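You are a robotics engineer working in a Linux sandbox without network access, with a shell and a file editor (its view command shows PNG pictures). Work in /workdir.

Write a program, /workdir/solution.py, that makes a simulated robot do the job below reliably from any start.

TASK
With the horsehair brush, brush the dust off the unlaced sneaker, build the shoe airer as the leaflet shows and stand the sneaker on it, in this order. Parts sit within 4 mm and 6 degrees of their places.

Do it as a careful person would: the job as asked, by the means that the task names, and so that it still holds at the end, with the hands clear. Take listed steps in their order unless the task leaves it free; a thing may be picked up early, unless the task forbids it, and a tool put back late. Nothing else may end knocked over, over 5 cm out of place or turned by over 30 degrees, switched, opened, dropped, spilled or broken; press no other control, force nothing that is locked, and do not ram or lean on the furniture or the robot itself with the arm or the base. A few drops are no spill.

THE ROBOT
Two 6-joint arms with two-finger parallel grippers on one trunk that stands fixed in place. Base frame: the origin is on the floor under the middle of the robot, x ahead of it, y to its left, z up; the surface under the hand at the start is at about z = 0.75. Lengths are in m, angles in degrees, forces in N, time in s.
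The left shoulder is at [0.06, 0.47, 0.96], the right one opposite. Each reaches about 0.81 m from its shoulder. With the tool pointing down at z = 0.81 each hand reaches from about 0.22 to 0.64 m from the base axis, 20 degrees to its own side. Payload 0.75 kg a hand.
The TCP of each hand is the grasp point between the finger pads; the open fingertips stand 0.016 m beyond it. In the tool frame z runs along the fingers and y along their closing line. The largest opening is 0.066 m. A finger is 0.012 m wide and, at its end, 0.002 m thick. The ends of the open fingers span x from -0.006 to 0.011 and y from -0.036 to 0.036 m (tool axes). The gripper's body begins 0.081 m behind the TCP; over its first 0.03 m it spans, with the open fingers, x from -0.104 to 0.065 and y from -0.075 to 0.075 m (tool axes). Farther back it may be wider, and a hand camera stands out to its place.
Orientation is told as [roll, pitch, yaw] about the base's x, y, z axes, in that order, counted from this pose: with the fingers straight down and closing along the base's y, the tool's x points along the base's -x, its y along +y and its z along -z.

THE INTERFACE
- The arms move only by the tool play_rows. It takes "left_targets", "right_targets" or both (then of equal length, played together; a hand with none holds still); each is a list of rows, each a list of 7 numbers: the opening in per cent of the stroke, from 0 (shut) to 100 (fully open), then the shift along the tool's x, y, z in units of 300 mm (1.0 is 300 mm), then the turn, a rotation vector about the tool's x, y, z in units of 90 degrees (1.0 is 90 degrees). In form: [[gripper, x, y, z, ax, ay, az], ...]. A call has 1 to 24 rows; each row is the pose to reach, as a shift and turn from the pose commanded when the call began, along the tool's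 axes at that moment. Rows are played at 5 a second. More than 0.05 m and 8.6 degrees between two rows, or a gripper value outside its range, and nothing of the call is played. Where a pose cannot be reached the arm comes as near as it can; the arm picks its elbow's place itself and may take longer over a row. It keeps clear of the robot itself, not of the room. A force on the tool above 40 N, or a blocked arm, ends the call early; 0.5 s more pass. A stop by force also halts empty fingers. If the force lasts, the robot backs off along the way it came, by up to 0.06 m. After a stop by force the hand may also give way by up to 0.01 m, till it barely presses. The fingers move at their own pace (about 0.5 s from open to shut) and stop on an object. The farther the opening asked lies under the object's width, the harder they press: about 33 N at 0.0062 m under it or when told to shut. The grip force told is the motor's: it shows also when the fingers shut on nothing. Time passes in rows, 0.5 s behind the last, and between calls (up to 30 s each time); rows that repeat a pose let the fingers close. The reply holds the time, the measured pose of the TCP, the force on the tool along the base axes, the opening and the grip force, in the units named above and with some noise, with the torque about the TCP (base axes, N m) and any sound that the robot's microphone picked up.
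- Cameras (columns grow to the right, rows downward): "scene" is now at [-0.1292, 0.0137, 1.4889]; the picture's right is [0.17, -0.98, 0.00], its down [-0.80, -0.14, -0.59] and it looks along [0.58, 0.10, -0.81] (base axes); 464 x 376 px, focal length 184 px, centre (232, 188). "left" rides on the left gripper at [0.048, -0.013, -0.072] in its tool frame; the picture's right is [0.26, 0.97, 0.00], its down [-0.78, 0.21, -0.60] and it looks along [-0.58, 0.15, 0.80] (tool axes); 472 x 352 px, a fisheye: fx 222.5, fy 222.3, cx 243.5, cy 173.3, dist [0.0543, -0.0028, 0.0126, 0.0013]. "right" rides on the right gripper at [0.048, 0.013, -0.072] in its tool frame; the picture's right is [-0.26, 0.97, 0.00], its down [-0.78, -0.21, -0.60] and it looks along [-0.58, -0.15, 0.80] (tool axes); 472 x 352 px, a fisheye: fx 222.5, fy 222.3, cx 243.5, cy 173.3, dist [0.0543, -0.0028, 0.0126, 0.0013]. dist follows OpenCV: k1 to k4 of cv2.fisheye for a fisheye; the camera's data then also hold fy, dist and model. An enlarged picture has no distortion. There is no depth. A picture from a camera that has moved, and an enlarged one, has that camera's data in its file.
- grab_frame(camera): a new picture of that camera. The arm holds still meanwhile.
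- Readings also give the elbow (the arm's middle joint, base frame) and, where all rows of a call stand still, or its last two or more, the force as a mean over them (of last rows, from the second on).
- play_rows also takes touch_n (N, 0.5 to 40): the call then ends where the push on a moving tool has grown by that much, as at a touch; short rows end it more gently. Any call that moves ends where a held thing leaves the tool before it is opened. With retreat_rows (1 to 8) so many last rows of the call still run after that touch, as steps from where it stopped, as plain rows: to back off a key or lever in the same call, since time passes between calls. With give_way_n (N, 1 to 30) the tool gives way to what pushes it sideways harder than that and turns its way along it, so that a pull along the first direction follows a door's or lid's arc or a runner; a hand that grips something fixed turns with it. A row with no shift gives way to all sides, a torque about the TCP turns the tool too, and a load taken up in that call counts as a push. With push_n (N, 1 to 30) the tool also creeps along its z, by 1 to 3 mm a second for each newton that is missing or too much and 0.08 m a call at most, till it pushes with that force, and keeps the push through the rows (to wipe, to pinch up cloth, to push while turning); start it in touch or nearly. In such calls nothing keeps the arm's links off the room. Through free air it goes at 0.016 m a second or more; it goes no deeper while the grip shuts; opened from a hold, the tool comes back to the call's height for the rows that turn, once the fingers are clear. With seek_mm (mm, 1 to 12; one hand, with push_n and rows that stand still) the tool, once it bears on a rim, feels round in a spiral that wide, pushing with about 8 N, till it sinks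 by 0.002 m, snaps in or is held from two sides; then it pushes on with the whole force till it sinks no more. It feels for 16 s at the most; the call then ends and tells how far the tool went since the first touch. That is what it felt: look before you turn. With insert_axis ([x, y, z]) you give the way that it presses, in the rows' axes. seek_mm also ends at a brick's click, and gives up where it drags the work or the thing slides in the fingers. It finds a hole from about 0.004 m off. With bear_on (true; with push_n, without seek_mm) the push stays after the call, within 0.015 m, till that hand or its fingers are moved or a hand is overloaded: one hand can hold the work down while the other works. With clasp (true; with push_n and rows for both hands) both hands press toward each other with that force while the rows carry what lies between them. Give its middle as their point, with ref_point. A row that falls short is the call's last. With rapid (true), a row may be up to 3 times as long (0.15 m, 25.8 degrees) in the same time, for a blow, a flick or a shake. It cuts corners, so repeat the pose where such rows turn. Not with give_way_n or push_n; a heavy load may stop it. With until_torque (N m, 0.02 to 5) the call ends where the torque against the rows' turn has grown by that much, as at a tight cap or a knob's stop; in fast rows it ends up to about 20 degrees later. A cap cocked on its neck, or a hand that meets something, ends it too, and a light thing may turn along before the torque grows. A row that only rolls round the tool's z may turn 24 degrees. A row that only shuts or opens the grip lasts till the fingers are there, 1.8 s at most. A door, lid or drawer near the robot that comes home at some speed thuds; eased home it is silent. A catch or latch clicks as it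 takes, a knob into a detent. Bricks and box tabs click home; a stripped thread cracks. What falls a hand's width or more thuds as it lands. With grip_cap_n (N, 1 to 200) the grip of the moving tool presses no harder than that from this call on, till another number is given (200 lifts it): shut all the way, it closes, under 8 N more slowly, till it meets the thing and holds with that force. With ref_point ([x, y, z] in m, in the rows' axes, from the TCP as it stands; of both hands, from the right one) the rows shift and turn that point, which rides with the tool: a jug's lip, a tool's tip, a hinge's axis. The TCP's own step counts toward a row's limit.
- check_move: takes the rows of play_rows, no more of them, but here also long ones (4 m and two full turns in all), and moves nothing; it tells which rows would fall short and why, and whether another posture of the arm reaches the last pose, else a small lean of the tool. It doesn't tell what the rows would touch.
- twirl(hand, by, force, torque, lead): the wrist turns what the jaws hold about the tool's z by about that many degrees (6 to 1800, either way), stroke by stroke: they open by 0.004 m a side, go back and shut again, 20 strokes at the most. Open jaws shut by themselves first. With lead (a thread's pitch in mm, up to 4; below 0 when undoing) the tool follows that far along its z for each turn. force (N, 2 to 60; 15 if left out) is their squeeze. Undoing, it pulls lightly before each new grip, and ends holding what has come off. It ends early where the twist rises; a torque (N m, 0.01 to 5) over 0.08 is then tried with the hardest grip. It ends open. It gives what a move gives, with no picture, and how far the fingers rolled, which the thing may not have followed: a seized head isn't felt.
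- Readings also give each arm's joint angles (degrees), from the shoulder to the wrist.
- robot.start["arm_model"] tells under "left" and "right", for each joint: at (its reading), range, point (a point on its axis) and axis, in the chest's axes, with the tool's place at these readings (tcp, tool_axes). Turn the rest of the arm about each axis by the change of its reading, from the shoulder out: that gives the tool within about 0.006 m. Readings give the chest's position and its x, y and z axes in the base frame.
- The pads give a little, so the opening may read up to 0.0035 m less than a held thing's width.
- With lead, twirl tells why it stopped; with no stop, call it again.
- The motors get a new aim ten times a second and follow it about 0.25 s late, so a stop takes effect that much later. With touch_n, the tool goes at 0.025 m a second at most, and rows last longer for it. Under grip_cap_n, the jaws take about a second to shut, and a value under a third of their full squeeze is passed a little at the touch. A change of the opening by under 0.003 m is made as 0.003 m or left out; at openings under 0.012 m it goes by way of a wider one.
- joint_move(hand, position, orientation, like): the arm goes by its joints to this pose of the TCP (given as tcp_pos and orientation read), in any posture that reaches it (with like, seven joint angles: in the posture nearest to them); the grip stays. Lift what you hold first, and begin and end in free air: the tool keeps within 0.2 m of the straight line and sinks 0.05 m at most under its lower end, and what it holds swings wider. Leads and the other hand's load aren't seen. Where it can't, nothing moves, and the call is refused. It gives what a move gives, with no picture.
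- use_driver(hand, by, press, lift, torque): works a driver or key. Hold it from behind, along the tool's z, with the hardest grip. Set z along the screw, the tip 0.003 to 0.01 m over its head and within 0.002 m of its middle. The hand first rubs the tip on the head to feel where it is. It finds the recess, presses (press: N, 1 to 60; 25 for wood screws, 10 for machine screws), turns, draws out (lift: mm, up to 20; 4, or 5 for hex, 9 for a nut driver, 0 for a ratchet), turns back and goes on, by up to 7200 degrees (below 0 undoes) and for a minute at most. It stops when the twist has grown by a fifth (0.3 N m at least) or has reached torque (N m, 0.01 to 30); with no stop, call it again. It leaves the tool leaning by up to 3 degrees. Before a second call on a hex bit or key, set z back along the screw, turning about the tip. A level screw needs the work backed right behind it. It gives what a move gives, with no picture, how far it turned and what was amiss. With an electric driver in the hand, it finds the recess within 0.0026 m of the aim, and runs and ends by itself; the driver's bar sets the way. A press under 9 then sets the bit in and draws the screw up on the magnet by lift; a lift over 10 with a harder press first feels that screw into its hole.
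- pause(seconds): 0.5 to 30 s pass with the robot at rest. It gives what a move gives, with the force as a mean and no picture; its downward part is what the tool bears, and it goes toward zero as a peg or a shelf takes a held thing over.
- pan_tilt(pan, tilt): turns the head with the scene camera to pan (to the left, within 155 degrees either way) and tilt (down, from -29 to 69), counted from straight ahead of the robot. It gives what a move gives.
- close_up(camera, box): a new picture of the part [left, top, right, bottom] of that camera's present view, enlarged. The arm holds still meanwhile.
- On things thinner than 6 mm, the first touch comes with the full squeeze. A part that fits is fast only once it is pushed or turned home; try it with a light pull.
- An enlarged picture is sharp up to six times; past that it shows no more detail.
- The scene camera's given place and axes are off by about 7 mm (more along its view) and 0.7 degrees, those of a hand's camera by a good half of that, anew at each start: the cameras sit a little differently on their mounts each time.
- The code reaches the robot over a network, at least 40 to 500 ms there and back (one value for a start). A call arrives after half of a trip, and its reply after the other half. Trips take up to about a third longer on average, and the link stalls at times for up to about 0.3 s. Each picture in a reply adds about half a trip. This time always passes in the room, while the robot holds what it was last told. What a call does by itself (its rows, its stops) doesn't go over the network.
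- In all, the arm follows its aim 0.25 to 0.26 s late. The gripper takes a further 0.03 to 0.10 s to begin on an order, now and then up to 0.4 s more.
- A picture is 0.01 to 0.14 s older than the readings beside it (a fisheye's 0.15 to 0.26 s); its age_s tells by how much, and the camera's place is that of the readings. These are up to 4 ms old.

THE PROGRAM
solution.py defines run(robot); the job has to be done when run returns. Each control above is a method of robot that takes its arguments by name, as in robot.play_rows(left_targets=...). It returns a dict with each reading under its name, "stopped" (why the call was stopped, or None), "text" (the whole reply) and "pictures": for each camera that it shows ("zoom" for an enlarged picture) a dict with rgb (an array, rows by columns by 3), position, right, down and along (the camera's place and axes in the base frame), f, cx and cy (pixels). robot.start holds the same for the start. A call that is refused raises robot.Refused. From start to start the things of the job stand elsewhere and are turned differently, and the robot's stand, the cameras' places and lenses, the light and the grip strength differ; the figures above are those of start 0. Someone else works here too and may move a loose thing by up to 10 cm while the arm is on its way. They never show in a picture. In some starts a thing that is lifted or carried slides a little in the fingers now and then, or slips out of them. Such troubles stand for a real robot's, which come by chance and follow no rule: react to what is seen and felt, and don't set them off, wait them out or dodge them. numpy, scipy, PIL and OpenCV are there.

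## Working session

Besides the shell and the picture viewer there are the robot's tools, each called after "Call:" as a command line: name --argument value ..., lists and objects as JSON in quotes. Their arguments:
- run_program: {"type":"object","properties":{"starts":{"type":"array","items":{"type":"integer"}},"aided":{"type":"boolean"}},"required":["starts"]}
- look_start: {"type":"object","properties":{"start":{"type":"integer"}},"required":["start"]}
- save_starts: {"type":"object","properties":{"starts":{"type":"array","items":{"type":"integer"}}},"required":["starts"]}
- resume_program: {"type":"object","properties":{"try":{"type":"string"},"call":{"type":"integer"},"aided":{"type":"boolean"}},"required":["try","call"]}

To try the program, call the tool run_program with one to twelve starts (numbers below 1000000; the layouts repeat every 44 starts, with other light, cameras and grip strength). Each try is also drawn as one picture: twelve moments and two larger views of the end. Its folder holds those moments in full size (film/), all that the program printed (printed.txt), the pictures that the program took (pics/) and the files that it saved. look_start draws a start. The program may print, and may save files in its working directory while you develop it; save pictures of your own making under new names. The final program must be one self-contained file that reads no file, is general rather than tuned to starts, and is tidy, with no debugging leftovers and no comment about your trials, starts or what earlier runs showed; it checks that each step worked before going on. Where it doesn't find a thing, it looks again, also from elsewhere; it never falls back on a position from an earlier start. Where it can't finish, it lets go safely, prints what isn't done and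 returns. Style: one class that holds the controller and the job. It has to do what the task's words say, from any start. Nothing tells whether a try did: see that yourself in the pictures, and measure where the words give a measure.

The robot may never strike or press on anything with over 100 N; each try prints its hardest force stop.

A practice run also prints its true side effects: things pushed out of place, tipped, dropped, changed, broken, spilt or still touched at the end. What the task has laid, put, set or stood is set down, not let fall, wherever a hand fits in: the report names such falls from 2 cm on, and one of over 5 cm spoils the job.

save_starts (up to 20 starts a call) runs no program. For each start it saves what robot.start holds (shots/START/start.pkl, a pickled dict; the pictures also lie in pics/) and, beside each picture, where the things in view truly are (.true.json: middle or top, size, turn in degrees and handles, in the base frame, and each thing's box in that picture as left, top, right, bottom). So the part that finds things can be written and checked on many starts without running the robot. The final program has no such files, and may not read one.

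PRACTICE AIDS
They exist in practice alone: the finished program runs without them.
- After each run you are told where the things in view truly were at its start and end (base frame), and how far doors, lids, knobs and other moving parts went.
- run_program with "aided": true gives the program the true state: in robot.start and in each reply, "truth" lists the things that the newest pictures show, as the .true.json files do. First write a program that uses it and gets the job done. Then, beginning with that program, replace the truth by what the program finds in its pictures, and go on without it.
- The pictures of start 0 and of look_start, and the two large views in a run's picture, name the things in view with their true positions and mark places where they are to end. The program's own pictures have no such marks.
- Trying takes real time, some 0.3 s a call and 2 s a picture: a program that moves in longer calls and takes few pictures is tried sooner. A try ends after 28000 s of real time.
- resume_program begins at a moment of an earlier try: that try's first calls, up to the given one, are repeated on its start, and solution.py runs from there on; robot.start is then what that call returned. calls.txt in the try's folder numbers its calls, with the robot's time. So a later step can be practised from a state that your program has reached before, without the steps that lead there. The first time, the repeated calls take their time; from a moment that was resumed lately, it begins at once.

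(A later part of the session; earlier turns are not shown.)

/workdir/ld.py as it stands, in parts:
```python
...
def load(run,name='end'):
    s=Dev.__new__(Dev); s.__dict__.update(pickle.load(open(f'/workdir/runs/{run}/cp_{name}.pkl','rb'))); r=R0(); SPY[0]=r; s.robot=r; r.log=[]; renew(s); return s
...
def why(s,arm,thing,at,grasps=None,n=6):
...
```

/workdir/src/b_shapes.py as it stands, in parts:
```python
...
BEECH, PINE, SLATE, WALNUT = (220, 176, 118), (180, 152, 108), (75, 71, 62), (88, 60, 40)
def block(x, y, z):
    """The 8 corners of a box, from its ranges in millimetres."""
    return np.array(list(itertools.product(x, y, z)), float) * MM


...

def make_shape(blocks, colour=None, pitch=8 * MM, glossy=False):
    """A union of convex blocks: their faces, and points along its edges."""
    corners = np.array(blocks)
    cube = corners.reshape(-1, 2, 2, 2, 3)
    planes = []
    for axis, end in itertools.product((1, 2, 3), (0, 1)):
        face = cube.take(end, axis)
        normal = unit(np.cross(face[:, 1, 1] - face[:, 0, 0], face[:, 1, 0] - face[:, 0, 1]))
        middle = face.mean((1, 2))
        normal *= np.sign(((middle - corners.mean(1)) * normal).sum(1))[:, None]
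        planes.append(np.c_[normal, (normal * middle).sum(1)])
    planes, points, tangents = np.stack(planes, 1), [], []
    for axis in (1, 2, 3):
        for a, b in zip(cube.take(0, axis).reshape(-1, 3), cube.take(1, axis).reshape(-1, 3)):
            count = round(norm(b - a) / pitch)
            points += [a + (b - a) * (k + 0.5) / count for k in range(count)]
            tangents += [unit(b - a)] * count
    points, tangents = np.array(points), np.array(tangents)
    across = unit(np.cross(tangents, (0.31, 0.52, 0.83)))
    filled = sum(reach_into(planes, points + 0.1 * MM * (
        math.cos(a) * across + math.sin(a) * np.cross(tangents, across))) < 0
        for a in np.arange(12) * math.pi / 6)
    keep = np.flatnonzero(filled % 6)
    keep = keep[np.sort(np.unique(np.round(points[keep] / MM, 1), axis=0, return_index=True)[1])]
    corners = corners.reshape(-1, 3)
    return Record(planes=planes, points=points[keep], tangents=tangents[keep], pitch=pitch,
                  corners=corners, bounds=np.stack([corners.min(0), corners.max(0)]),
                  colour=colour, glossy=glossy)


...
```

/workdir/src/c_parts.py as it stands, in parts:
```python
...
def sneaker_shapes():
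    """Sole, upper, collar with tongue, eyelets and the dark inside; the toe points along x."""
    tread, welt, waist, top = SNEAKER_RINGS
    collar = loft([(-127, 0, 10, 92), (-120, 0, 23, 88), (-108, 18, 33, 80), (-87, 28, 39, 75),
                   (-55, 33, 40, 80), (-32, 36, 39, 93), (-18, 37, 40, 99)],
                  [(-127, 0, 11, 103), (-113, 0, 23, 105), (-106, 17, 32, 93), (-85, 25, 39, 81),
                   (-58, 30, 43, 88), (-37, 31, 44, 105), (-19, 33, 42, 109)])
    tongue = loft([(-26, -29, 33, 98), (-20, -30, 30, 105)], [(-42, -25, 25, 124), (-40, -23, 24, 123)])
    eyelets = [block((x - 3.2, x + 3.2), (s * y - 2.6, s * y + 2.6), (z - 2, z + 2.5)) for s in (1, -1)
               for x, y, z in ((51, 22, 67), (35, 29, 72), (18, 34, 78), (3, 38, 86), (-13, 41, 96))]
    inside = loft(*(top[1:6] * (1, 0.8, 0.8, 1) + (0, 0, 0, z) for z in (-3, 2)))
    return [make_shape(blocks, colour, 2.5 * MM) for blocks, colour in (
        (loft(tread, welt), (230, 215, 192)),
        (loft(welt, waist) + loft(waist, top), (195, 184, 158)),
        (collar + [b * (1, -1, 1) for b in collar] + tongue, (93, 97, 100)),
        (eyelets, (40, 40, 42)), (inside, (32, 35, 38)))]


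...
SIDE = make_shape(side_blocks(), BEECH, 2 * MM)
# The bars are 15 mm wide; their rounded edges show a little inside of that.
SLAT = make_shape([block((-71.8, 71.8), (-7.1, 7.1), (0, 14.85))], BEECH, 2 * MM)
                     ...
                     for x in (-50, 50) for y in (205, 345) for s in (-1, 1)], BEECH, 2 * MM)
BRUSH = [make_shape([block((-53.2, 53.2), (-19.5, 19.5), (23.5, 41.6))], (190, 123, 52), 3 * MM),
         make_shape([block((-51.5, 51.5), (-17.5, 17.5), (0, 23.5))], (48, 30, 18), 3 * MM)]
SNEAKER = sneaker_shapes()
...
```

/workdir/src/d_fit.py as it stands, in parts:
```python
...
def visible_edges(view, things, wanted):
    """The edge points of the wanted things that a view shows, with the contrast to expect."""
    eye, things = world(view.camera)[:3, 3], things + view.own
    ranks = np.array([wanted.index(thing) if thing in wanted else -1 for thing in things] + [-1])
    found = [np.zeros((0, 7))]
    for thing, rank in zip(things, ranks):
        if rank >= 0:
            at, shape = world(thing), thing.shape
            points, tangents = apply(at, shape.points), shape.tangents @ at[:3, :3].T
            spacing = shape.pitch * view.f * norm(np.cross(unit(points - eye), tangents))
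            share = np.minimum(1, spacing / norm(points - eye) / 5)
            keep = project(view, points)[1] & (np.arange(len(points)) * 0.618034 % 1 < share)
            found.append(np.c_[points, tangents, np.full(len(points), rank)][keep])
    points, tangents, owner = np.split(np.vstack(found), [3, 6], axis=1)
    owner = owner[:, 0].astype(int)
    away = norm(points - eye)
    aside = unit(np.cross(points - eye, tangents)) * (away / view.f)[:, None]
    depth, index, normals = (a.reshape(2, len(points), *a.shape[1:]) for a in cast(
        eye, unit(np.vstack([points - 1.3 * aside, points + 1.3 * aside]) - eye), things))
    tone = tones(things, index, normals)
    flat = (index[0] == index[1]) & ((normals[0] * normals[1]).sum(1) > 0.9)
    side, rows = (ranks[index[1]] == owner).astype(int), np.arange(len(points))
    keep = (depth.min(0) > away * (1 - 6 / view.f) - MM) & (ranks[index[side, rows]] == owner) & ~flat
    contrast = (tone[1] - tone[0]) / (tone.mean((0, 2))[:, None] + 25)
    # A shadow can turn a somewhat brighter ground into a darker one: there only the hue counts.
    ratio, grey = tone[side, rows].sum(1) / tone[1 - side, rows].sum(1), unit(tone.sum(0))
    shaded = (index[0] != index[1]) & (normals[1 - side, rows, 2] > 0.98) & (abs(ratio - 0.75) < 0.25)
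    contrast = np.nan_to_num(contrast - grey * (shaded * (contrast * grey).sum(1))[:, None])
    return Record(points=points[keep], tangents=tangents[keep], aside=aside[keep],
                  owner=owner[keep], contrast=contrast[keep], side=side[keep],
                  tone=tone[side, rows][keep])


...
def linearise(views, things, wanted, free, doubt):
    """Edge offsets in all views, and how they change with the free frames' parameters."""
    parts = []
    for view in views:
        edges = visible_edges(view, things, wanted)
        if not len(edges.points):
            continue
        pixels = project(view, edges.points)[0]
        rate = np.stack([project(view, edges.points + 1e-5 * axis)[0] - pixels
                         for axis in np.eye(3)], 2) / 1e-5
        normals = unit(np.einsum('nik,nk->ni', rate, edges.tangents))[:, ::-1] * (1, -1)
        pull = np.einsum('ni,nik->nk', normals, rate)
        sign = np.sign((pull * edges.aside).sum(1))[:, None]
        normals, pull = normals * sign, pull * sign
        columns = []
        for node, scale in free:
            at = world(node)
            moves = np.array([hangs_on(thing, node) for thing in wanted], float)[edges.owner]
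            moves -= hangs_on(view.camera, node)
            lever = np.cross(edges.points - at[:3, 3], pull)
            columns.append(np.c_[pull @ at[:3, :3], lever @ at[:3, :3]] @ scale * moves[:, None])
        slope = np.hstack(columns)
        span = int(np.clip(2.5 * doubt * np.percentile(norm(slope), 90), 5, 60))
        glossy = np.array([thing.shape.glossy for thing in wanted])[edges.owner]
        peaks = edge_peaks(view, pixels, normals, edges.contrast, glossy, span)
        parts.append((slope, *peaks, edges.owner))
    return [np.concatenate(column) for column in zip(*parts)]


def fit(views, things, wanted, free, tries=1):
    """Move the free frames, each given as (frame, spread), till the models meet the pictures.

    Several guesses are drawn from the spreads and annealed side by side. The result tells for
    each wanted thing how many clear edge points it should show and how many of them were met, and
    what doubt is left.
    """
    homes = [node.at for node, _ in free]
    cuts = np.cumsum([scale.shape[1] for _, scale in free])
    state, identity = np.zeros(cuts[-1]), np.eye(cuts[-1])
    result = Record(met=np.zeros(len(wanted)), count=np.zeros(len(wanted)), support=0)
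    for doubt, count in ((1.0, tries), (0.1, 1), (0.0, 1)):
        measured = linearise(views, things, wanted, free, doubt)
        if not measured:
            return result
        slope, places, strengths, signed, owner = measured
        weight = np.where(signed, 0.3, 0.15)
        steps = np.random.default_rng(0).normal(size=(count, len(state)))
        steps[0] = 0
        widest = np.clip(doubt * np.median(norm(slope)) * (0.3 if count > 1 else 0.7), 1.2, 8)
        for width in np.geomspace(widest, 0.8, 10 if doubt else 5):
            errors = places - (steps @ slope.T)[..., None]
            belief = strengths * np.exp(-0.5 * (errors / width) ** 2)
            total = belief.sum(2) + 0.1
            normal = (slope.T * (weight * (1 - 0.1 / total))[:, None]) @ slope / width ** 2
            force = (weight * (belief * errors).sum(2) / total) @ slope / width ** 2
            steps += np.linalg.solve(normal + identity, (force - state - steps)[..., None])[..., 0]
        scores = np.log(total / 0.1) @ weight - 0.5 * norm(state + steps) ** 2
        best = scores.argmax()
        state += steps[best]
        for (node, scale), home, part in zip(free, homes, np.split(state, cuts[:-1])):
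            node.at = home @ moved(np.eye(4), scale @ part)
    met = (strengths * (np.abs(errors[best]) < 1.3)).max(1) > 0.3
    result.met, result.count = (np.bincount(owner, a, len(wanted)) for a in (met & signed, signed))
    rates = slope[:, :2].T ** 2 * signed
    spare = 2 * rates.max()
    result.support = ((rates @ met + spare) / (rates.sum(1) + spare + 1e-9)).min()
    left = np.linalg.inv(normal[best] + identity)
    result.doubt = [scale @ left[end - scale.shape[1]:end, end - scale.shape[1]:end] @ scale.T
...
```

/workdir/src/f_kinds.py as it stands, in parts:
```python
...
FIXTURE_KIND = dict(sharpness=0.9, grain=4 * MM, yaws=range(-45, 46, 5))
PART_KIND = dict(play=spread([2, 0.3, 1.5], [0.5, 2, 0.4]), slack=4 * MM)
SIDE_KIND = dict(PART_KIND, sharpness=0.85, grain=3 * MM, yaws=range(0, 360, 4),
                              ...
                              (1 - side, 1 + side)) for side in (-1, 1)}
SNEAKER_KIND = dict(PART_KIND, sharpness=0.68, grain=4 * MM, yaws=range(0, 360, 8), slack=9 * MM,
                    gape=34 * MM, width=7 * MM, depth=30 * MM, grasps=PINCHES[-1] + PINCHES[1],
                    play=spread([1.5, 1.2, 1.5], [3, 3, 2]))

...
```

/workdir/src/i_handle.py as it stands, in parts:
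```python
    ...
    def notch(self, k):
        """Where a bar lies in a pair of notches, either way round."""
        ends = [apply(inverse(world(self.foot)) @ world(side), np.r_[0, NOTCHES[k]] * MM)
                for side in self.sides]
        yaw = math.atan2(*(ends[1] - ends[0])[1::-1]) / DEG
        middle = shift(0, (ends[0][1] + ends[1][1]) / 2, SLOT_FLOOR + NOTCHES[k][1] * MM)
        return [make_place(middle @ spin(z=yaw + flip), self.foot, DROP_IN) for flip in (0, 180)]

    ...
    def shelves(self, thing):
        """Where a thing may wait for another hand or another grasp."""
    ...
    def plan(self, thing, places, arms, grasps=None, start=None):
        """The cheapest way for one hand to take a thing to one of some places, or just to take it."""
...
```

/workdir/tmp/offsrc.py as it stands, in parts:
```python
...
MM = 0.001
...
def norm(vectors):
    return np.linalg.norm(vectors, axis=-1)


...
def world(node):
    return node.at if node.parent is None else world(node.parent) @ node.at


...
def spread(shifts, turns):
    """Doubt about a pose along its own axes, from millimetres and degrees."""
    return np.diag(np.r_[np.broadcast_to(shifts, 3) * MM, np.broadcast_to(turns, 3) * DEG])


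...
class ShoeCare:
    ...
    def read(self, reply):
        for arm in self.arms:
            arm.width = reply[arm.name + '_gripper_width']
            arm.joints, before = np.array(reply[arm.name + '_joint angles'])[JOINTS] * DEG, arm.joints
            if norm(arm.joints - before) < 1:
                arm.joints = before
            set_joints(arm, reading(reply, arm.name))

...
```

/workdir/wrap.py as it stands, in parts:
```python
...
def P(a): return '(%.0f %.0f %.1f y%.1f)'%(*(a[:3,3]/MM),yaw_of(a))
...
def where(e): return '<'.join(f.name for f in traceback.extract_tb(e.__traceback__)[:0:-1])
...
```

View /workdir/tmp/a.png

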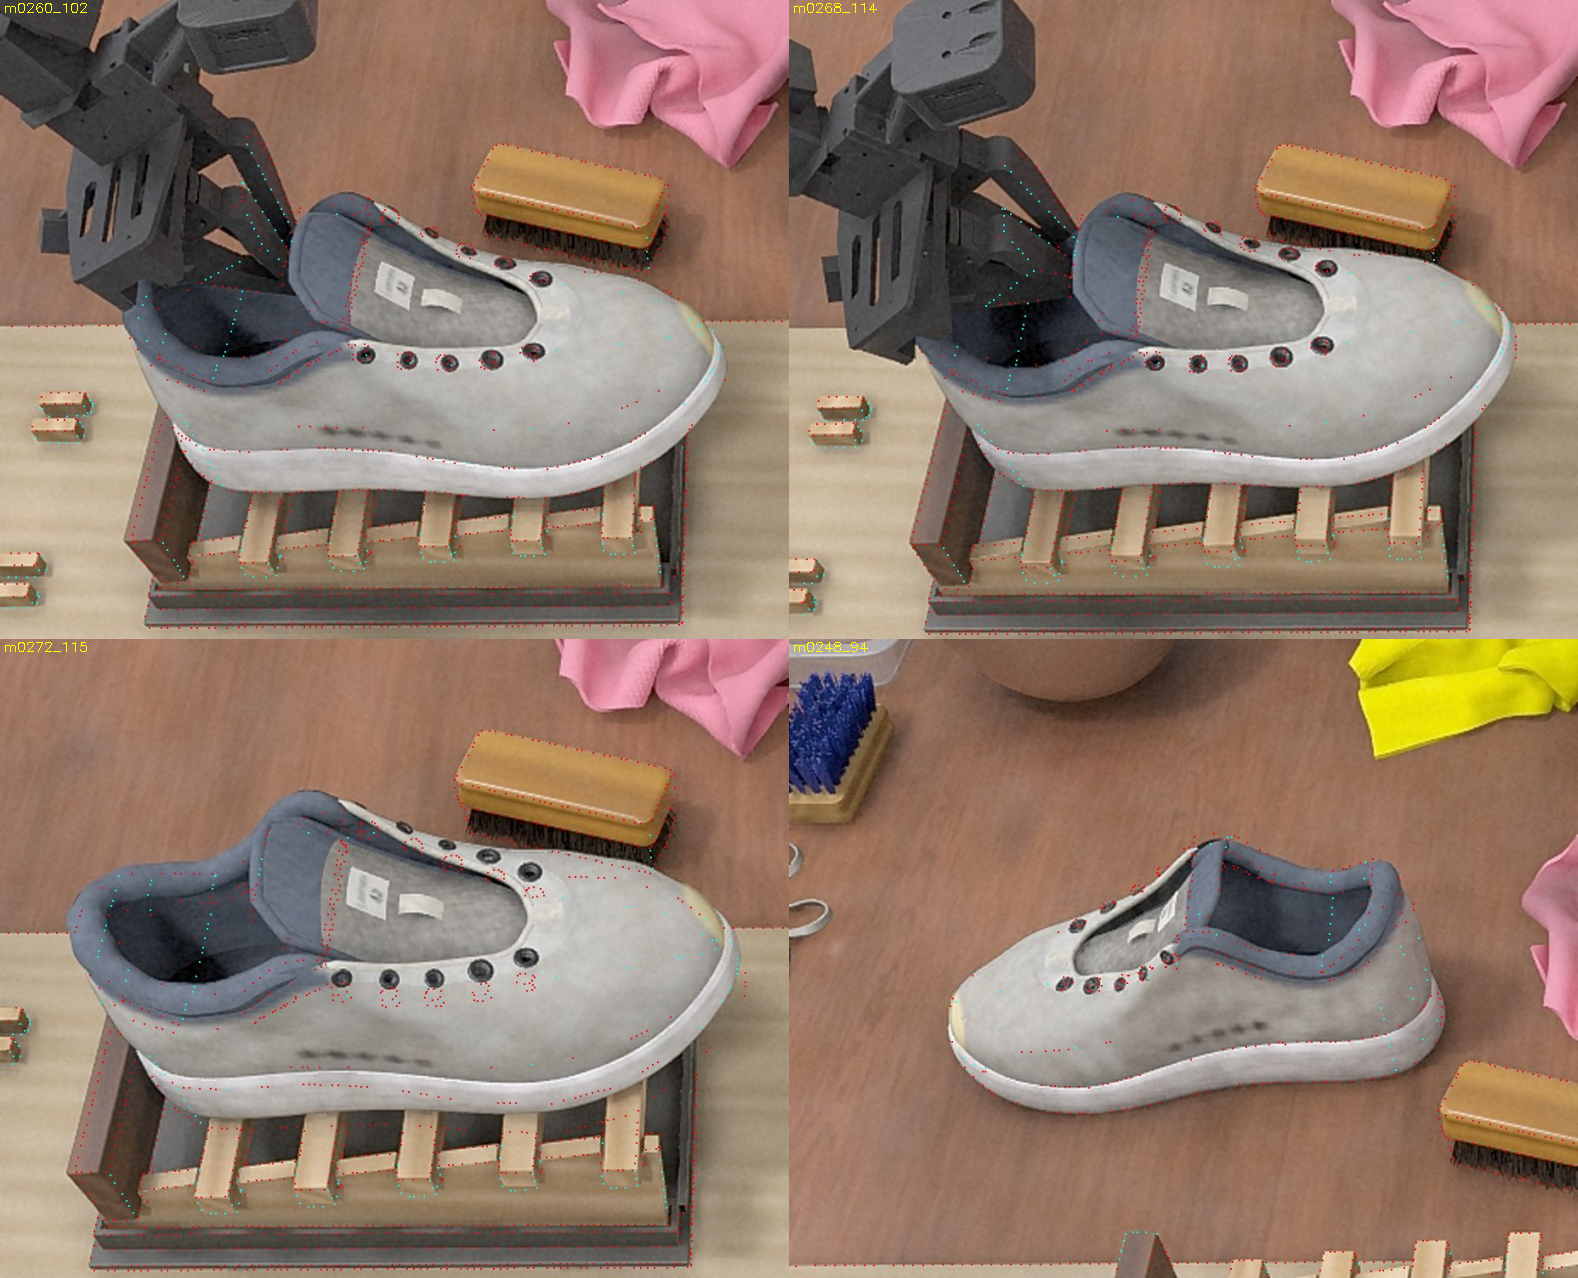

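```bash
cd /workdir && python3 - <<'E'
p='src/b_shapes.py'; s=open(p).read()
s=s.replace('''def make_shape(blocks, colour=None, pitch=8 * MM, glossy=False):
    """A union of convex blocks: their faces, and points along its edges."""''','''def make_shape(blocks, colour=None, pitch=8 * MM, glossy=False, swell=0):
    """A union of convex blocks: their faces, and points along its edges. swell is the share by
    which it may look larger or smaller along its axes."""''')
s=s.replace("colour=colour, glossy=glossy)","colour=colour, glossy=glossy, swell=swell)")
open(p,'w').write(s)
p='src/c_parts.py'; s=open(p).read()
s=s.replace("return [make_shape(blocks, colour, 2.5 * MM) for","return [make_shape(blocks, colour, 2.5 * MM, swell=0.01) for")
a=s.index("# The bars are 15 mm"); b=s.index("BOARD = ")
s=s[:a]+'''# The bars are 15 mm wide; in some lights their rounded edges show a little inside of that.
SLAT = make_shape([block((-71.8, 71.8), (-7.3, 7.3), (0, 14.85))], BEECH, 2 * MM, swell=(0, 0.04, 0))
HEEL_STOP = make_shape([block((-71.8, 71.8), (-7.3, 7.3), (0, 41.85))], WALNUT, 2 * MM,
                       glossy=True, swell=(0, 0.04, 0))
'''+s[b:]
s=s.replace("(190, 123, 52), 3 * MM),","(190, 123, 52), 3 * MM, swell=0.01),").replace("(48, 30, 18), 3 * MM)]","(48, 30, 18), 3 * MM, swell=0.02)]")
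open(p,'w').write(s)
p='src/d_fit.py'; s=open(p).read()
s=s.replace("found = [np.zeros((0, 7))]","found = [np.zeros((0, 10))]")
s=s.replace('''            found.append(np.c_[points, tangents, np.full(len(points), rank)][keep])
    points, tangents, owner = np.split(np.vstack(found), [3, 6], axis=1)''','''            swell = (shape.points * shape.swell) @ at[:3, :3].T
            found.append(np.c_[points, tangents, swell, np.full(len(points), rank)][keep])
    points, tangents, swell, owner = np.split(np.vstack(found), [3, 6, 9], axis=1)''')
s=s.replace("tone=tone[side, rows][keep])","tone=tone[side, rows][keep], swell=swell[keep])")
s=s.replace('''    """Edge offsets in all views, and how they change with the free frames' parameters."""''','''    """Edge offsets in all views, and how they change with the free frames' parameters and with
    the size of each wanted thing."""''')
s=s.replace('''        slope = np.hstack(columns)
''','''        columns.append((pull * edges.swell).sum(1)[:, None] * np.eye(len(wanted))[edges.owner])
        slope = np.hstack(columns)
''')
s=s.replace('''    state, identity = np.zeros(cuts[-1]), np.eye(cuts[-1])
''','''    state = np.zeros(cuts[-1])
''')
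s=s.replace('''        weight = np.where(signed, 0.3, 0.15)
''','''        slope = slope[:, slope.any(0) | (np.arange(slope.shape[1]) < cuts[-1])]
        state = np.pad(state[:cuts[-1]], (0, slope.shape[1] - cuts[-1]))
        identity, weight = np.eye(len(state)), np.where(signed, 0.3, 0.15)
''')
s=s.replace("np.split(state, cuts[:-1])","np.split(state, cuts)")
open(p,'w').write(s)
p='src/f_kinds.py'; s=open(p).read()
s=s.replace("play=spread([2, 0.3, 1.5], [0.5, 2, 0.4])","play=spread([1.5, 0.2, 1], [0.5, 2, 0.4])")
s=s.replace("play=spread([1.5, 1.2, 1.5], [3, 3, 2]))","play=spread([1.5, 0.3, 1.2], [3, 3, 2]))").replace("sharpness=0.68","sharpness=0.58")
open(p,'w').write(s)
E
cat > tmp/t.py <<'E'
from ld import *
s=load('026_start88','t1')
for t in s.slats:
    print(P(world(t)), s.plan(t,[],s.arms).cost)
t=min([t for t in s.slats if world(t)[2,3]<.76],key=lambda t:norm(world(t)[:3,3]-world(s.notch(3)[0])[:3,3]))
why(s,s.arms[1],t,world(t),n=8)
for sh in s.shelves(t): print(P(world(sh)),s.plan(t,[sh],s.arms).cost,s.plan(t,s.notch(3),s.arms,None,world(sh)).cost)
E
time ./py tmp/t.py
```

```text
(427 -150 756.0 y83.7) inf
(328 111 806.4 y0.3) 0.8292623399498602
(326 -254 756.0 y0.0) 1.8813601892022866
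(313 -196 756.0 y15.2) 0.3134322140100194
(327 153 800.4 y0.2) 3.6804184429841484
right (-1.4, [31.0, 0.0, 24.0, 47.0, 0.0, 174.0], ("['PALM']", 'board'))
right (-1.5, [39.0, 0.0, 19.0, 0.0, 30.0, 0.0], ("['PALM']", 'side'))
right (-7.1, [26.0, 0.0, 19.0, 0.0, 30.0, 0.0], ("['PALM']", 'board'))
right (-10.5, [36.0, 0.0, 21.0, 0.0, 20.0, 0.0], ("['PALM']", 'board'))
right (-14.3, [18.0, 0.0, 24.0, 47.0, 0.0, 174.0], ("['PALM']", 'board'))
right (-17.2, [-36.0, 0.0, 21.0, -31.0, -0.0, 177.0], ("['PALM']", 'board'))
right (-17.3, [-31.0, 0.0, 24.0, 0.0, -30.0, 0.0], ("['PALM']", 'board'))
right (-17.3, [2.0, 0.0, 18.0, 0.0, 40.0, 0.0], ("['PALM']", 'board'))
(305 -87 756.0 y0.0) inf 3.267261626378151
(305 -87 756.0 y-180.0) inf 3.2672616263781156
(326 66 812.5 y0.2) inf 1.406031754145916
(326 66 812.5 y-179.8) inf 1.406031754145923
(326 22 818.6 y0.2) inf 1.2960039195354076
(326 22 818.6 y-179.8) inf 1.296003919535409
(327 -22 824.6 y0.2) inf 1.315864943110258
(327 -22 824.6 y-179.8) inf 1.3158649431102594
real	2m13.185s
user	1m35.317s
sys	0m0.403s
```

```bash
cd /workdir && cat > tmp/t.py <<'E'
from ld import *
import cProfile,pstats
s=load('026_start88','t1')
pr=cProfile.Profile(); pr.enable(); s.plan(s.slats[0],[],s.arms); s.plan(s.slats[2],s.notch(3),s.arms); pr.disable(); pstats.Stats(pr).sort_stats('cumtime').print_stats(16)
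E
./py tmp/t.py | cut -c1-130 | grep -v '^$' | head -22; python3 - <<'E'
import json,glob
for k in range(20):
    T={}
    for f in sorted(glob.glob(f'/workdir/shots/{k}/pics/*.true.json')):
        D={}
        for t in json.load(open(f))['things']: D.setdefault(t['name'],[]).append(t)
        for n,v in D.items():
            if len(v)>len(T.get(n,[])): T[n]=v
    f=T['airer foot'][0]['centre']
    print(k,[int(1000*x) for x in f[:2]],[(n[:2]=='he' and 'H' or '',round(1000*(t['centre'][0]-f[0])),round(1000*(t['centre'][1]-f[1])),int(t['yaw'])) for n in ('airer slat','heel stop') for t in T.get(n,[]) if abs(t['centre'][0]-f[0])>.002 or t['yaw']!=-90])
E
```

```text
         5424744 function calls (5236854 primitive calls) in 27.476 seconds
   Ordered by: cumulative time
   List reduced from 136 to 16 due to restriction <16>
   ncalls  tottime  percall  cumtime  percall filename:lineno(function)
        2    0.029    0.014   27.475   13.738 /workdir/tmp/offsrc.py:1221(plan)
     1031    0.044    0.000   27.412    0.027 /workdir/tmp/offsrc.py:1197(strain)
     1527    0.181    0.000   14.812    0.010 /workdir/tmp/offsrc.py:624(joints_for)
      488    0.251    0.001   12.535    0.026 /workdir/tmp/offsrc.py:939(clearance)
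     1027    0.533    0.001   12.336    0.012 /workdir/tmp/offsrc.py:598(solve)
    89304    2.659    0.000   10.443    0.000 /workdir/tmp/offsrc.py:177(distance)
     6818    2.267    0.000    6.316    0.001 /workdir/tmp/offsrc.py:29(turn_of)
     6736    0.235    0.000    6.287    0.001 /workdir/tmp/offsrc.py:592(true_forward)
     5760    0.179    0.000    5.798    0.001 /workdir/tmp/offsrc.py:59(gap)
     7763    1.839    0.000    5.707    0.001 /workdir/tmp/offsrc.py:575(forward)
   183686    1.425    0.000    2.878    0.000 /workdir/tmp/offsrc.py:51(inverse)
   331721    2.011    0.000    2.011    0.000 {method 'reduce' of 'numpy.ufunc' objects}
      976    0.081    0.000    1.815    0.002 /workdir/tmp/offsrc.py:677(set_body)
   201612    0.661    0.000    1.806    0.000 /workdir/tmp/offsrc.py:34(pose)
    53320    0.157    0.000    1.758    0.000 /workdir/tmp/offsrc.py:24(turn)
0 [315, 85] [('', 101, -238, 174), ('', -12, -284, -75), ('H', 77, -381, -89)]
1 [315, 85] [('', 8, -265, -90)]
2 [365, 85] []
3 [315, -15] [('', -11, -299, -94)]
4 [315, 85] [('', 44, -174, -83)]
5 [315, -15] [('', 30, -210, 93)]
6 [315, 35] []
7 [365, -15] []
8 [315, 35] []
9 [315, 35] [('', 101, -241, -5)]
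10 [315, 35] []
11 [315, 185] []
12 [315, 185] []
13 [315, 85] [('', 40, -184, 89)]
14 [365, 85] [('', 98, -174, 2)]
15 [315, 85] [('', 43, -342, -91), ('', 16, -164, -83)]
16 [365, 85] [('', -15, -338, -92)]
17 [415, 85] []
18 [315, 85] []
19 [415, 35] []
```

```bash
cd /workdir && ls && wc -l src/*.py
```

```text
__pycache__
dev.py
dims.py
ev
last
ld.py
mk.sh
mock.py
mocks.sh
mont.py
off.py
old
pho.py
pics
py
replay.py
runs
shots
solution.py
src
start0
tmp
unwrap.py
wrap.py
x1.py
  117 src/a_head.py
   86 src/b_shapes.py
   90 src/c_parts.py
  241 src/d_fit.py
  183 src/e_arm.py
  124 src/f_kinds.py
  139 src/g_control.py
  164 src/h_see.py
  215 src/i_handle.py
   83 src/j_brush.py
  123 src/k_job.py
    4 src/z_run.py
 1569 total
```

```bash
cd /workdir && cat src/a_head.py src/b_shapes.py src/c_parts.py
```

```text
"""Brush the dust off the unlaced sneaker, build the shoe airer, stand the sneaker on it.

The arms' readings are some millimetres and degrees off, so every grasp and every placing is
measured: shape models of the things are fitted to the edges in the scene camera's and the hand
cameras' pictures. The joints have friction, so the hands are brought to a pose by a servo on the
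joint readings. Lengths are in metres, poses are 4 x 4 matrices.
"""
import contextlib
import itertools
import math
from types import SimpleNamespace as Record

import cv2
import numpy as np
from scipy import ndimage
from scipy.spatial.transform import Rotation

MM = 0.001
DEG = math.pi / 180


# ---------------------------------------------------------------- poses and frames

def turn(vector):
    """Rotation matrix of a rotation vector."""
    return cv2.Rodrigues(np.asarray(vector, float))[0]


def turn_of(matrix):
    """Rotation vector of a rotation matrix or a pose."""
    return Rotation.from_matrix(matrix[:3, :3]).as_rotvec()


def pose(place=(0, 0, 0), axes=None):
    result = np.eye(4)
    result[:3, 3] = place
    if axes is not None:
        result[:3, :3] = axes
    return result


def shift(x=0.0, y=0.0, z=0.0):
    return pose((x, y, z))


def spin(x=0.0, y=0.0, z=0.0):
    """A turn about x, then y, then z, in degrees."""
    return pose(axes=turn((0, 0, z * DEG)) @ turn((0, y * DEG, 0)) @ turn((x * DEG, 0, 0)))


def inverse(a):
    return pose(-a[:3, :3].T @ a[:3, 3], a[:3, :3].T)


def apply(a, points):
    return np.asarray(points, float) @ a[:3, :3].T + a[:3, 3]


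def gap(a, b):
    """Shift and turn, along the common axes, that lead from pose a to pose b."""
    return np.r_[b[:3, 3] - a[:3, 3], turn_of(b[:3, :3] @ a[:3, :3].T)]


def moved(a, step):
    return pose(a[:3, 3] + step[:3], turn(step[3:]) @ a[:3, :3])


def nearest_axes(rows):
    """The rotation matrix nearest to three axes."""
    left, _, right = np.linalg.svd(np.array(rows, float).T)
    return left @ right


def yaw_of(a):
    return math.atan2(a[1, 0], a[0, 0]) / DEG


def norm(vectors):
    return np.linalg.norm(vectors, axis=-1)


def unit(vectors):
    return vectors / (norm(vectors)[..., None] + 1e-12)


def frame(at=None, parent=None, shape=None, **more):
    """A node in the tree of frames: a thing, a tool or a camera. It equals only itself."""
    return Record(key=object(), at=np.eye(4) if at is None else at, parent=parent, shape=shape, **more)


def make_thing(name, *shapes, **more):
    """A loose thing: a frame with its first shape, on which its other shapes hang."""
    thing = frame(None, None, shapes[0], name=name, home=None, **more)
    thing.corners = np.vstack([shape.corners for shape in shapes])
    thing.parts = [thing] + [frame(None, thing, shape) for shape in shapes[1:]]
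    return thing


def world(node):
    return node.at if node.parent is None else world(node.parent) @ node.at


def hangs_on(node, other):
    return node is not None and (node is other or hangs_on(node.parent, other))


def attach(node, parent):
    """Hang a frame on another parent and leave it where it is."""
    at = world(node)
    node.parent, node.at = parent, at if parent is None else inverse(world(parent)) @ at


def spread(shifts, turns):
    """Doubt about a pose along its own axes, from millimetres and degrees."""
    return np.diag(np.r_[np.broadcast_to(shifts, 3) * MM, np.broadcast_to(turns, 3) * DEG])


# ---------------------------------------------------------------- shapes

BEECH, PINE, SLATE, WALNUT = (220, 176, 118), (180, 152, 108), (75, 71, 62), (88, 60, 40)


def block(x, y, z):
    """The 8 corners of a box, from its ranges in millimetres."""
    return np.array(list(itertools.product(x, y, z)), float) * MM


def wedge(low, high):
    """The 8 corners of a block between two level rectangles, each (x range, y range, z) in mm."""
    return np.array([(end[0][i], end[1][j], end[2]) for i in (0, 1) for j in (0, 1)
                     for end in (low, high)], float) * MM


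def loft(low, high):
    """Blocks between two rings, each a list of stations (x, right y, left y, z) in mm."""
    rings = np.array([low, high], float) * MM
    return [np.array([ring[k + i, [0, 1 + j, 3]] for i in (0, 1) for j in (0, 1) for ring in rings])
            for k in range(len(low) - 1)]


def reach_into(planes, points):
    """How far points lie outside the nearest block (negative: inside)."""
    return (np.einsum('mfk,nk->nmf', planes[..., :3], points) - planes[..., 3]).max(2).min(1)


def make_shape(blocks, colour=None, pitch=8 * MM, glossy=False, swell=0):
    """A union of convex blocks: their faces, and points along its edges. swell is the share by
    which it may look larger or smaller along its axes."""
    corners = np.array(blocks)
    cube = corners.reshape(-1, 2, 2, 2, 3)
    planes = []
    for axis, end in itertools.product((1, 2, 3), (0, 1)):
        face = cube.take(end, axis)
        normal = unit(np.cross(face[:, 1, 1] - face[:, 0, 0], face[:, 1, 0] - face[:, 0, 1]))
        middle = face.mean((1, 2))
        normal *= np.sign(((middle - corners.mean(1)) * normal).sum(1))[:, None]
        planes.append(np.c_[normal, (normal * middle).sum(1)])
    planes, points, tangents = np.stack(planes, 1), [], []
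    for axis in (1, 2, 3):
        for a, b in zip(cube.take(0, axis).reshape(-1, 3), cube.take(1, axis).reshape(-1, 3)):
            count = round(norm(b - a) / pitch)
            points += [a + (b - a) * (k + 0.5) / count for k in range(count)]
            tangents += [unit(b - a)] * count
    points, tangents = np.array(points), np.array(tangents)
    across = unit(np.cross(tangents, (0.31, 0.52, 0.83)))
    filled = sum(reach_into(planes, points + 0.1 * MM * (
        math.cos(a) * across + math.sin(a) * np.cross(tangents, across))) < 0
        for a in np.arange(12) * math.pi / 6)
    keep = np.flatnonzero(filled % 6)
    keep = keep[np.sort(np.unique(np.round(points[keep] / MM, 1), axis=0, return_index=True)[1])]
    corners = corners.reshape(-1, 3)
    return Record(planes=planes, points=points[keep], tangents=tangents[keep], pitch=pitch,
                  corners=corners, bounds=np.stack([corners.min(0), corners.max(0)]),
                  colour=colour, glossy=glossy, swell=swell)


def distance(a, b, enough):
    """How far two things are apart (negative: they overlap), but no more than is enough."""
    between = inverse(world(a)) @ world(b)
    for one, other, at in ((a, b, between), (b, a, inverse(between))):
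        low, high = one.shape.bounds + np.array([[-1], [1]]) * max(enough, 0)
        corners = apply(at, other.shape.corners)
        if (corners.max(0) < low).any() or (corners.min(0) > high).any():
            break
        points = apply(at, other.shape.points)
        near = points[((points > low) & (points < high)).all(1)]
        if len(near):
            enough = min(enough, reach_into(one.shape.planes, near).min())
    return enough


def overlap(a, b):
    """Whether the core of one thing lies in another."""
    core = 0.7 * a.shape.points + 0.3 * a.shape.corners.mean(0)
    return reach_into(b.shape.planes, apply(inverse(world(b)) @ world(a), core[::3])).min() < 0


def misplaced(thing, goal):
    """How far a thing's corners are from where they should be, along each of the goal's axes."""
    corners = thing.shape.corners
    return np.abs(apply(inverse(goal) @ world(thing), corners) - corners).max(0)


def foot_blocks():
    blocks = [block((-75, 75), (-135, 135), (0, 4))]
    for x, s in itertools.product((-58, 58), (-1, 1)):
        blocks += [block((x + s * 4.7, x + s * 8.5), (-130, 130), (4, 18)),
                   block((x - 4.7, x + 4.7), (s * 125.9, s * 130), (4, 18))]
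    return blocks + [block((-49.5, 49.5), (s * 129.3, s * 132.7), (4, 12.4)) for s in (-1, 1)]


def side_blocks():
    """A side stands along y with its low end at +y: seven teeth with six notches between them."""
    cuts = [124.8] + [y + s * 8.25 for y, _ in NOTCHES for s in (1, -1)] + [-124.8]
    blocks = []
    for k, (high, low) in enumerate(zip(cuts, cuts[1:])):
        corners = block((-4, 4), (low, high), (0, NOTCHES[k // 2][1] if k % 2 else 1))
        if k % 2 == 0:
            corners[1::2, 2] = 60.5 * MM - 0.138 * corners[1::2, 1]
        blocks.append(corners)
    return blocks


def sneaker_shapes():
    """Sole, upper, collar with tongue, eyelets and the dark inside; the toe points along x."""
    tread, welt, waist, top = SNEAKER_RINGS
    collar = loft([(-127, 0, 10, 92), (-120, 0, 23, 88), (-108, 18, 33, 80), (-87, 28, 39, 75),
                   (-55, 33, 40, 80), (-32, 36, 39, 93), (-18, 37, 40, 99)],
                  [(-127, 0, 11, 103), (-113, 0, 23, 105), (-106, 17, 32, 93), (-85, 25, 39, 81),
                   (-58, 30, 43, 88), (-37, 31, 44, 105), (-19, 33, 42, 109)])
    tongue = loft([(-26, -29, 33, 98), (-20, -30, 30, 105)], [(-42, -25, 25, 124), (-40, -23, 24, 123)])
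    eyelets = [block((x - 3.2, x + 3.2), (s * y - 2.6, s * y + 2.6), (z - 2, z + 2.5)) for s in (1, -1)
               for x, y, z in ((51, 22, 67), (35, 29, 72), (18, 34, 78), (3, 38, 86), (-13, 41, 96))]
    inside = loft(*(top[1:6] * (1, 0.8, 0.8, 1) + (0, 0, 0, z) for z in (-3, 2)))
    return [make_shape(blocks, colour, 2.5 * MM, swell=0.01) for blocks, colour in (
        (loft(tread, welt), (230, 215, 192)),
        (loft(welt, waist) + loft(waist, top), (195, 184, 158)),
        (collar + [b * (1, -1, 1) for b in collar] + tongue, (93, 97, 100)),
        (eyelets, (40, 40, 42)), (inside, (32, 35, 38)))]


# Level cuts through the sneaker from its tread to its collar, as stations from heel to toe.
SNEAKER_RINGS = np.array([
    [(-134, -10, 11, 6), (-127, -24, 25, 4), (-110, -36, 37, 1), (-86, -39, 40, 1),
     (-55, -40, 38, 1), (-20, -43, 38, 2), (15, -49, 47, 1), (50, -53, 54, 1),
     (80, -48, 52, 3), (107, -32, 41, 7), (122, -14, 28, 12), (131, -2, 13, 15)],
    [(-132, -8, 8, 30), (-125, -23, 23, 31), (-110, -34, 35, 31), (-86, -37, 38, 30),
     (-55, -37, 36, 30), (-20, -40, 36, 27), (15, -47, 44, 22), (50, -50, 51, 19),
     (80, -45, 49, 21), (106, -31, 42, 25), (122, -15, 28, 28), (130, 0, 13, 29)],
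    [(-133, -9, 9, 60), (-126, -23, 22, 60), (-110, -35, 33, 60), (-86, -40, 37, 58),
     (-55, -44, 39, 54), (-20, -48, 42, 55), (15, -49, 46, 51), (50, -49, 49, 46),
     (80, -42, 47, 44), (105, -28, 36, 41), (118, -11, 24, 39), (126, 0, 14, 37)],
    [(-132, -7, 7, 87), (-124, -18, 18, 90), (-108, -28, 29, 82), (-86, -34, 34, 74),
     (-55, -39, 38, 80), (-20, -40, 39, 99), (15, -35, 33, 81), (50, -22, 21, 69),
     (78, -17, 19, 62), (101, -11, 16, 58), (114, -3, 12, 50), (123, 2, 8, 44)]])
NOTCHES = [(110 - 44 * k, 34.3 + 6.07 * k) for k in range(6)]  # y and floor height on a side, mm
SLOT_X, SLOT_FLOOR = 58 * MM, 4 * MM
BOARD_THICKNESS = 6 * MM

FOOT = make_shape(foot_blocks(), SLATE, 3 * MM)
SIDE = make_shape(side_blocks(), BEECH, 2 * MM)
# The bars are 15 mm wide; in some lights their rounded edges show a little inside of that.
SLAT = make_shape([block((-71.8, 71.8), (-7.3, 7.3), (0, 14.85))], BEECH, 2 * MM, swell=(0, 0.04, 0))
HEEL_STOP = make_shape([block((-71.8, 71.8), (-7.3, 7.3), (0, 41.85))], WALNUT, 2 * MM,
                       glossy=True, swell=(0, 0.04, 0))
BOARD = make_shape([block((-117.5, 117.5), (-405, 405), (-6, 0))], PINE, 5 * MM)
CLEATS = make_shape([block((x + s * 5.2, x + s * 12.4), (y - 11.7, y + 11.7), (0, 12))
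                     for x in (-50, 50) for y in (205, 345) for s in (-1, 1)], BEECH, 2 * MM)
BRUSH = [make_shape([block((-53.2, 53.2), (-19.5, 19.5), (23.5, 41.6))], (190, 123, 52), 3 * MM, swell=0.01),
         make_shape([block((-51.5, 51.5), (-17.5, 17.5), (0, 23.5))], (48, 30, 18), 3 * MM, swell=0.02)]
SNEAKER = sneaker_shapes()
# Room that the hands keep out of, seen from the board: the leaflet and the other shoe care things.
KEEP_OUT = make_shape([wedge(((-100, 100), (-840, -413), -6), ((80, 100), (-840, -413), 262)),
                       block((155, 400), (-358, -202), (-6, 145)),
                       block((132, 160), (-330, -226), (-6, 105)),
                       block((135, 600), (-900, -530), (-6, 250)),
                       block((480, 700), (-530, 500), (-6, 250))], pitch=15 * MM)
PLATFORM = make_shape([block((-300, 178), (-600, 600), (770, 842))], pitch=20 * MM)
TABLE = make_shape([block((-200, 1200), (-1000, 1000), (700, 750))], (148, 99, 74), 0.2)

FINGERS = [make_shape([wedge(((-0.9, 9.4), (0.3 * s, 1.4 * s), 17.9), ((-18, 19), (4.8 * s, 23.9 * s), -32)),
                       wedge(((-18, 19), (4.8 * s, 23.9 * s), -32), ((-26.4, 22), (7.3 * s, 20 * s), -55))],
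                      (45, 45, 45), 1.5 * MM) for s in (1, -1)]
KNUCKLES = [make_shape([wedge(((-8, 22), (5 * s, 24 * s), -33), ((-20, 30), (6 * s, 27 * s), -48)),
                        block((-20, 30), (6 * s, 27 * s), (-82, -48))]) for s in (1, -1)]
PALM = make_shape([block((-30, 30), (-75, 75), (-112, -74)),
                   block((-104, -30), (-25, 25), (-135, -83)),
                   block((-32, 32), (-32, 32), (-225, -112))])
CAMERA_POD = make_shape([block((30, 65), (-24, 24), (-92, -66))])
FOREARM = make_shape([block((-20, 130), (-40, 40), (-35, 35)),
                      block((130, 330), (-25, 25), (-25, 25))], pitch=20 * MM)
```

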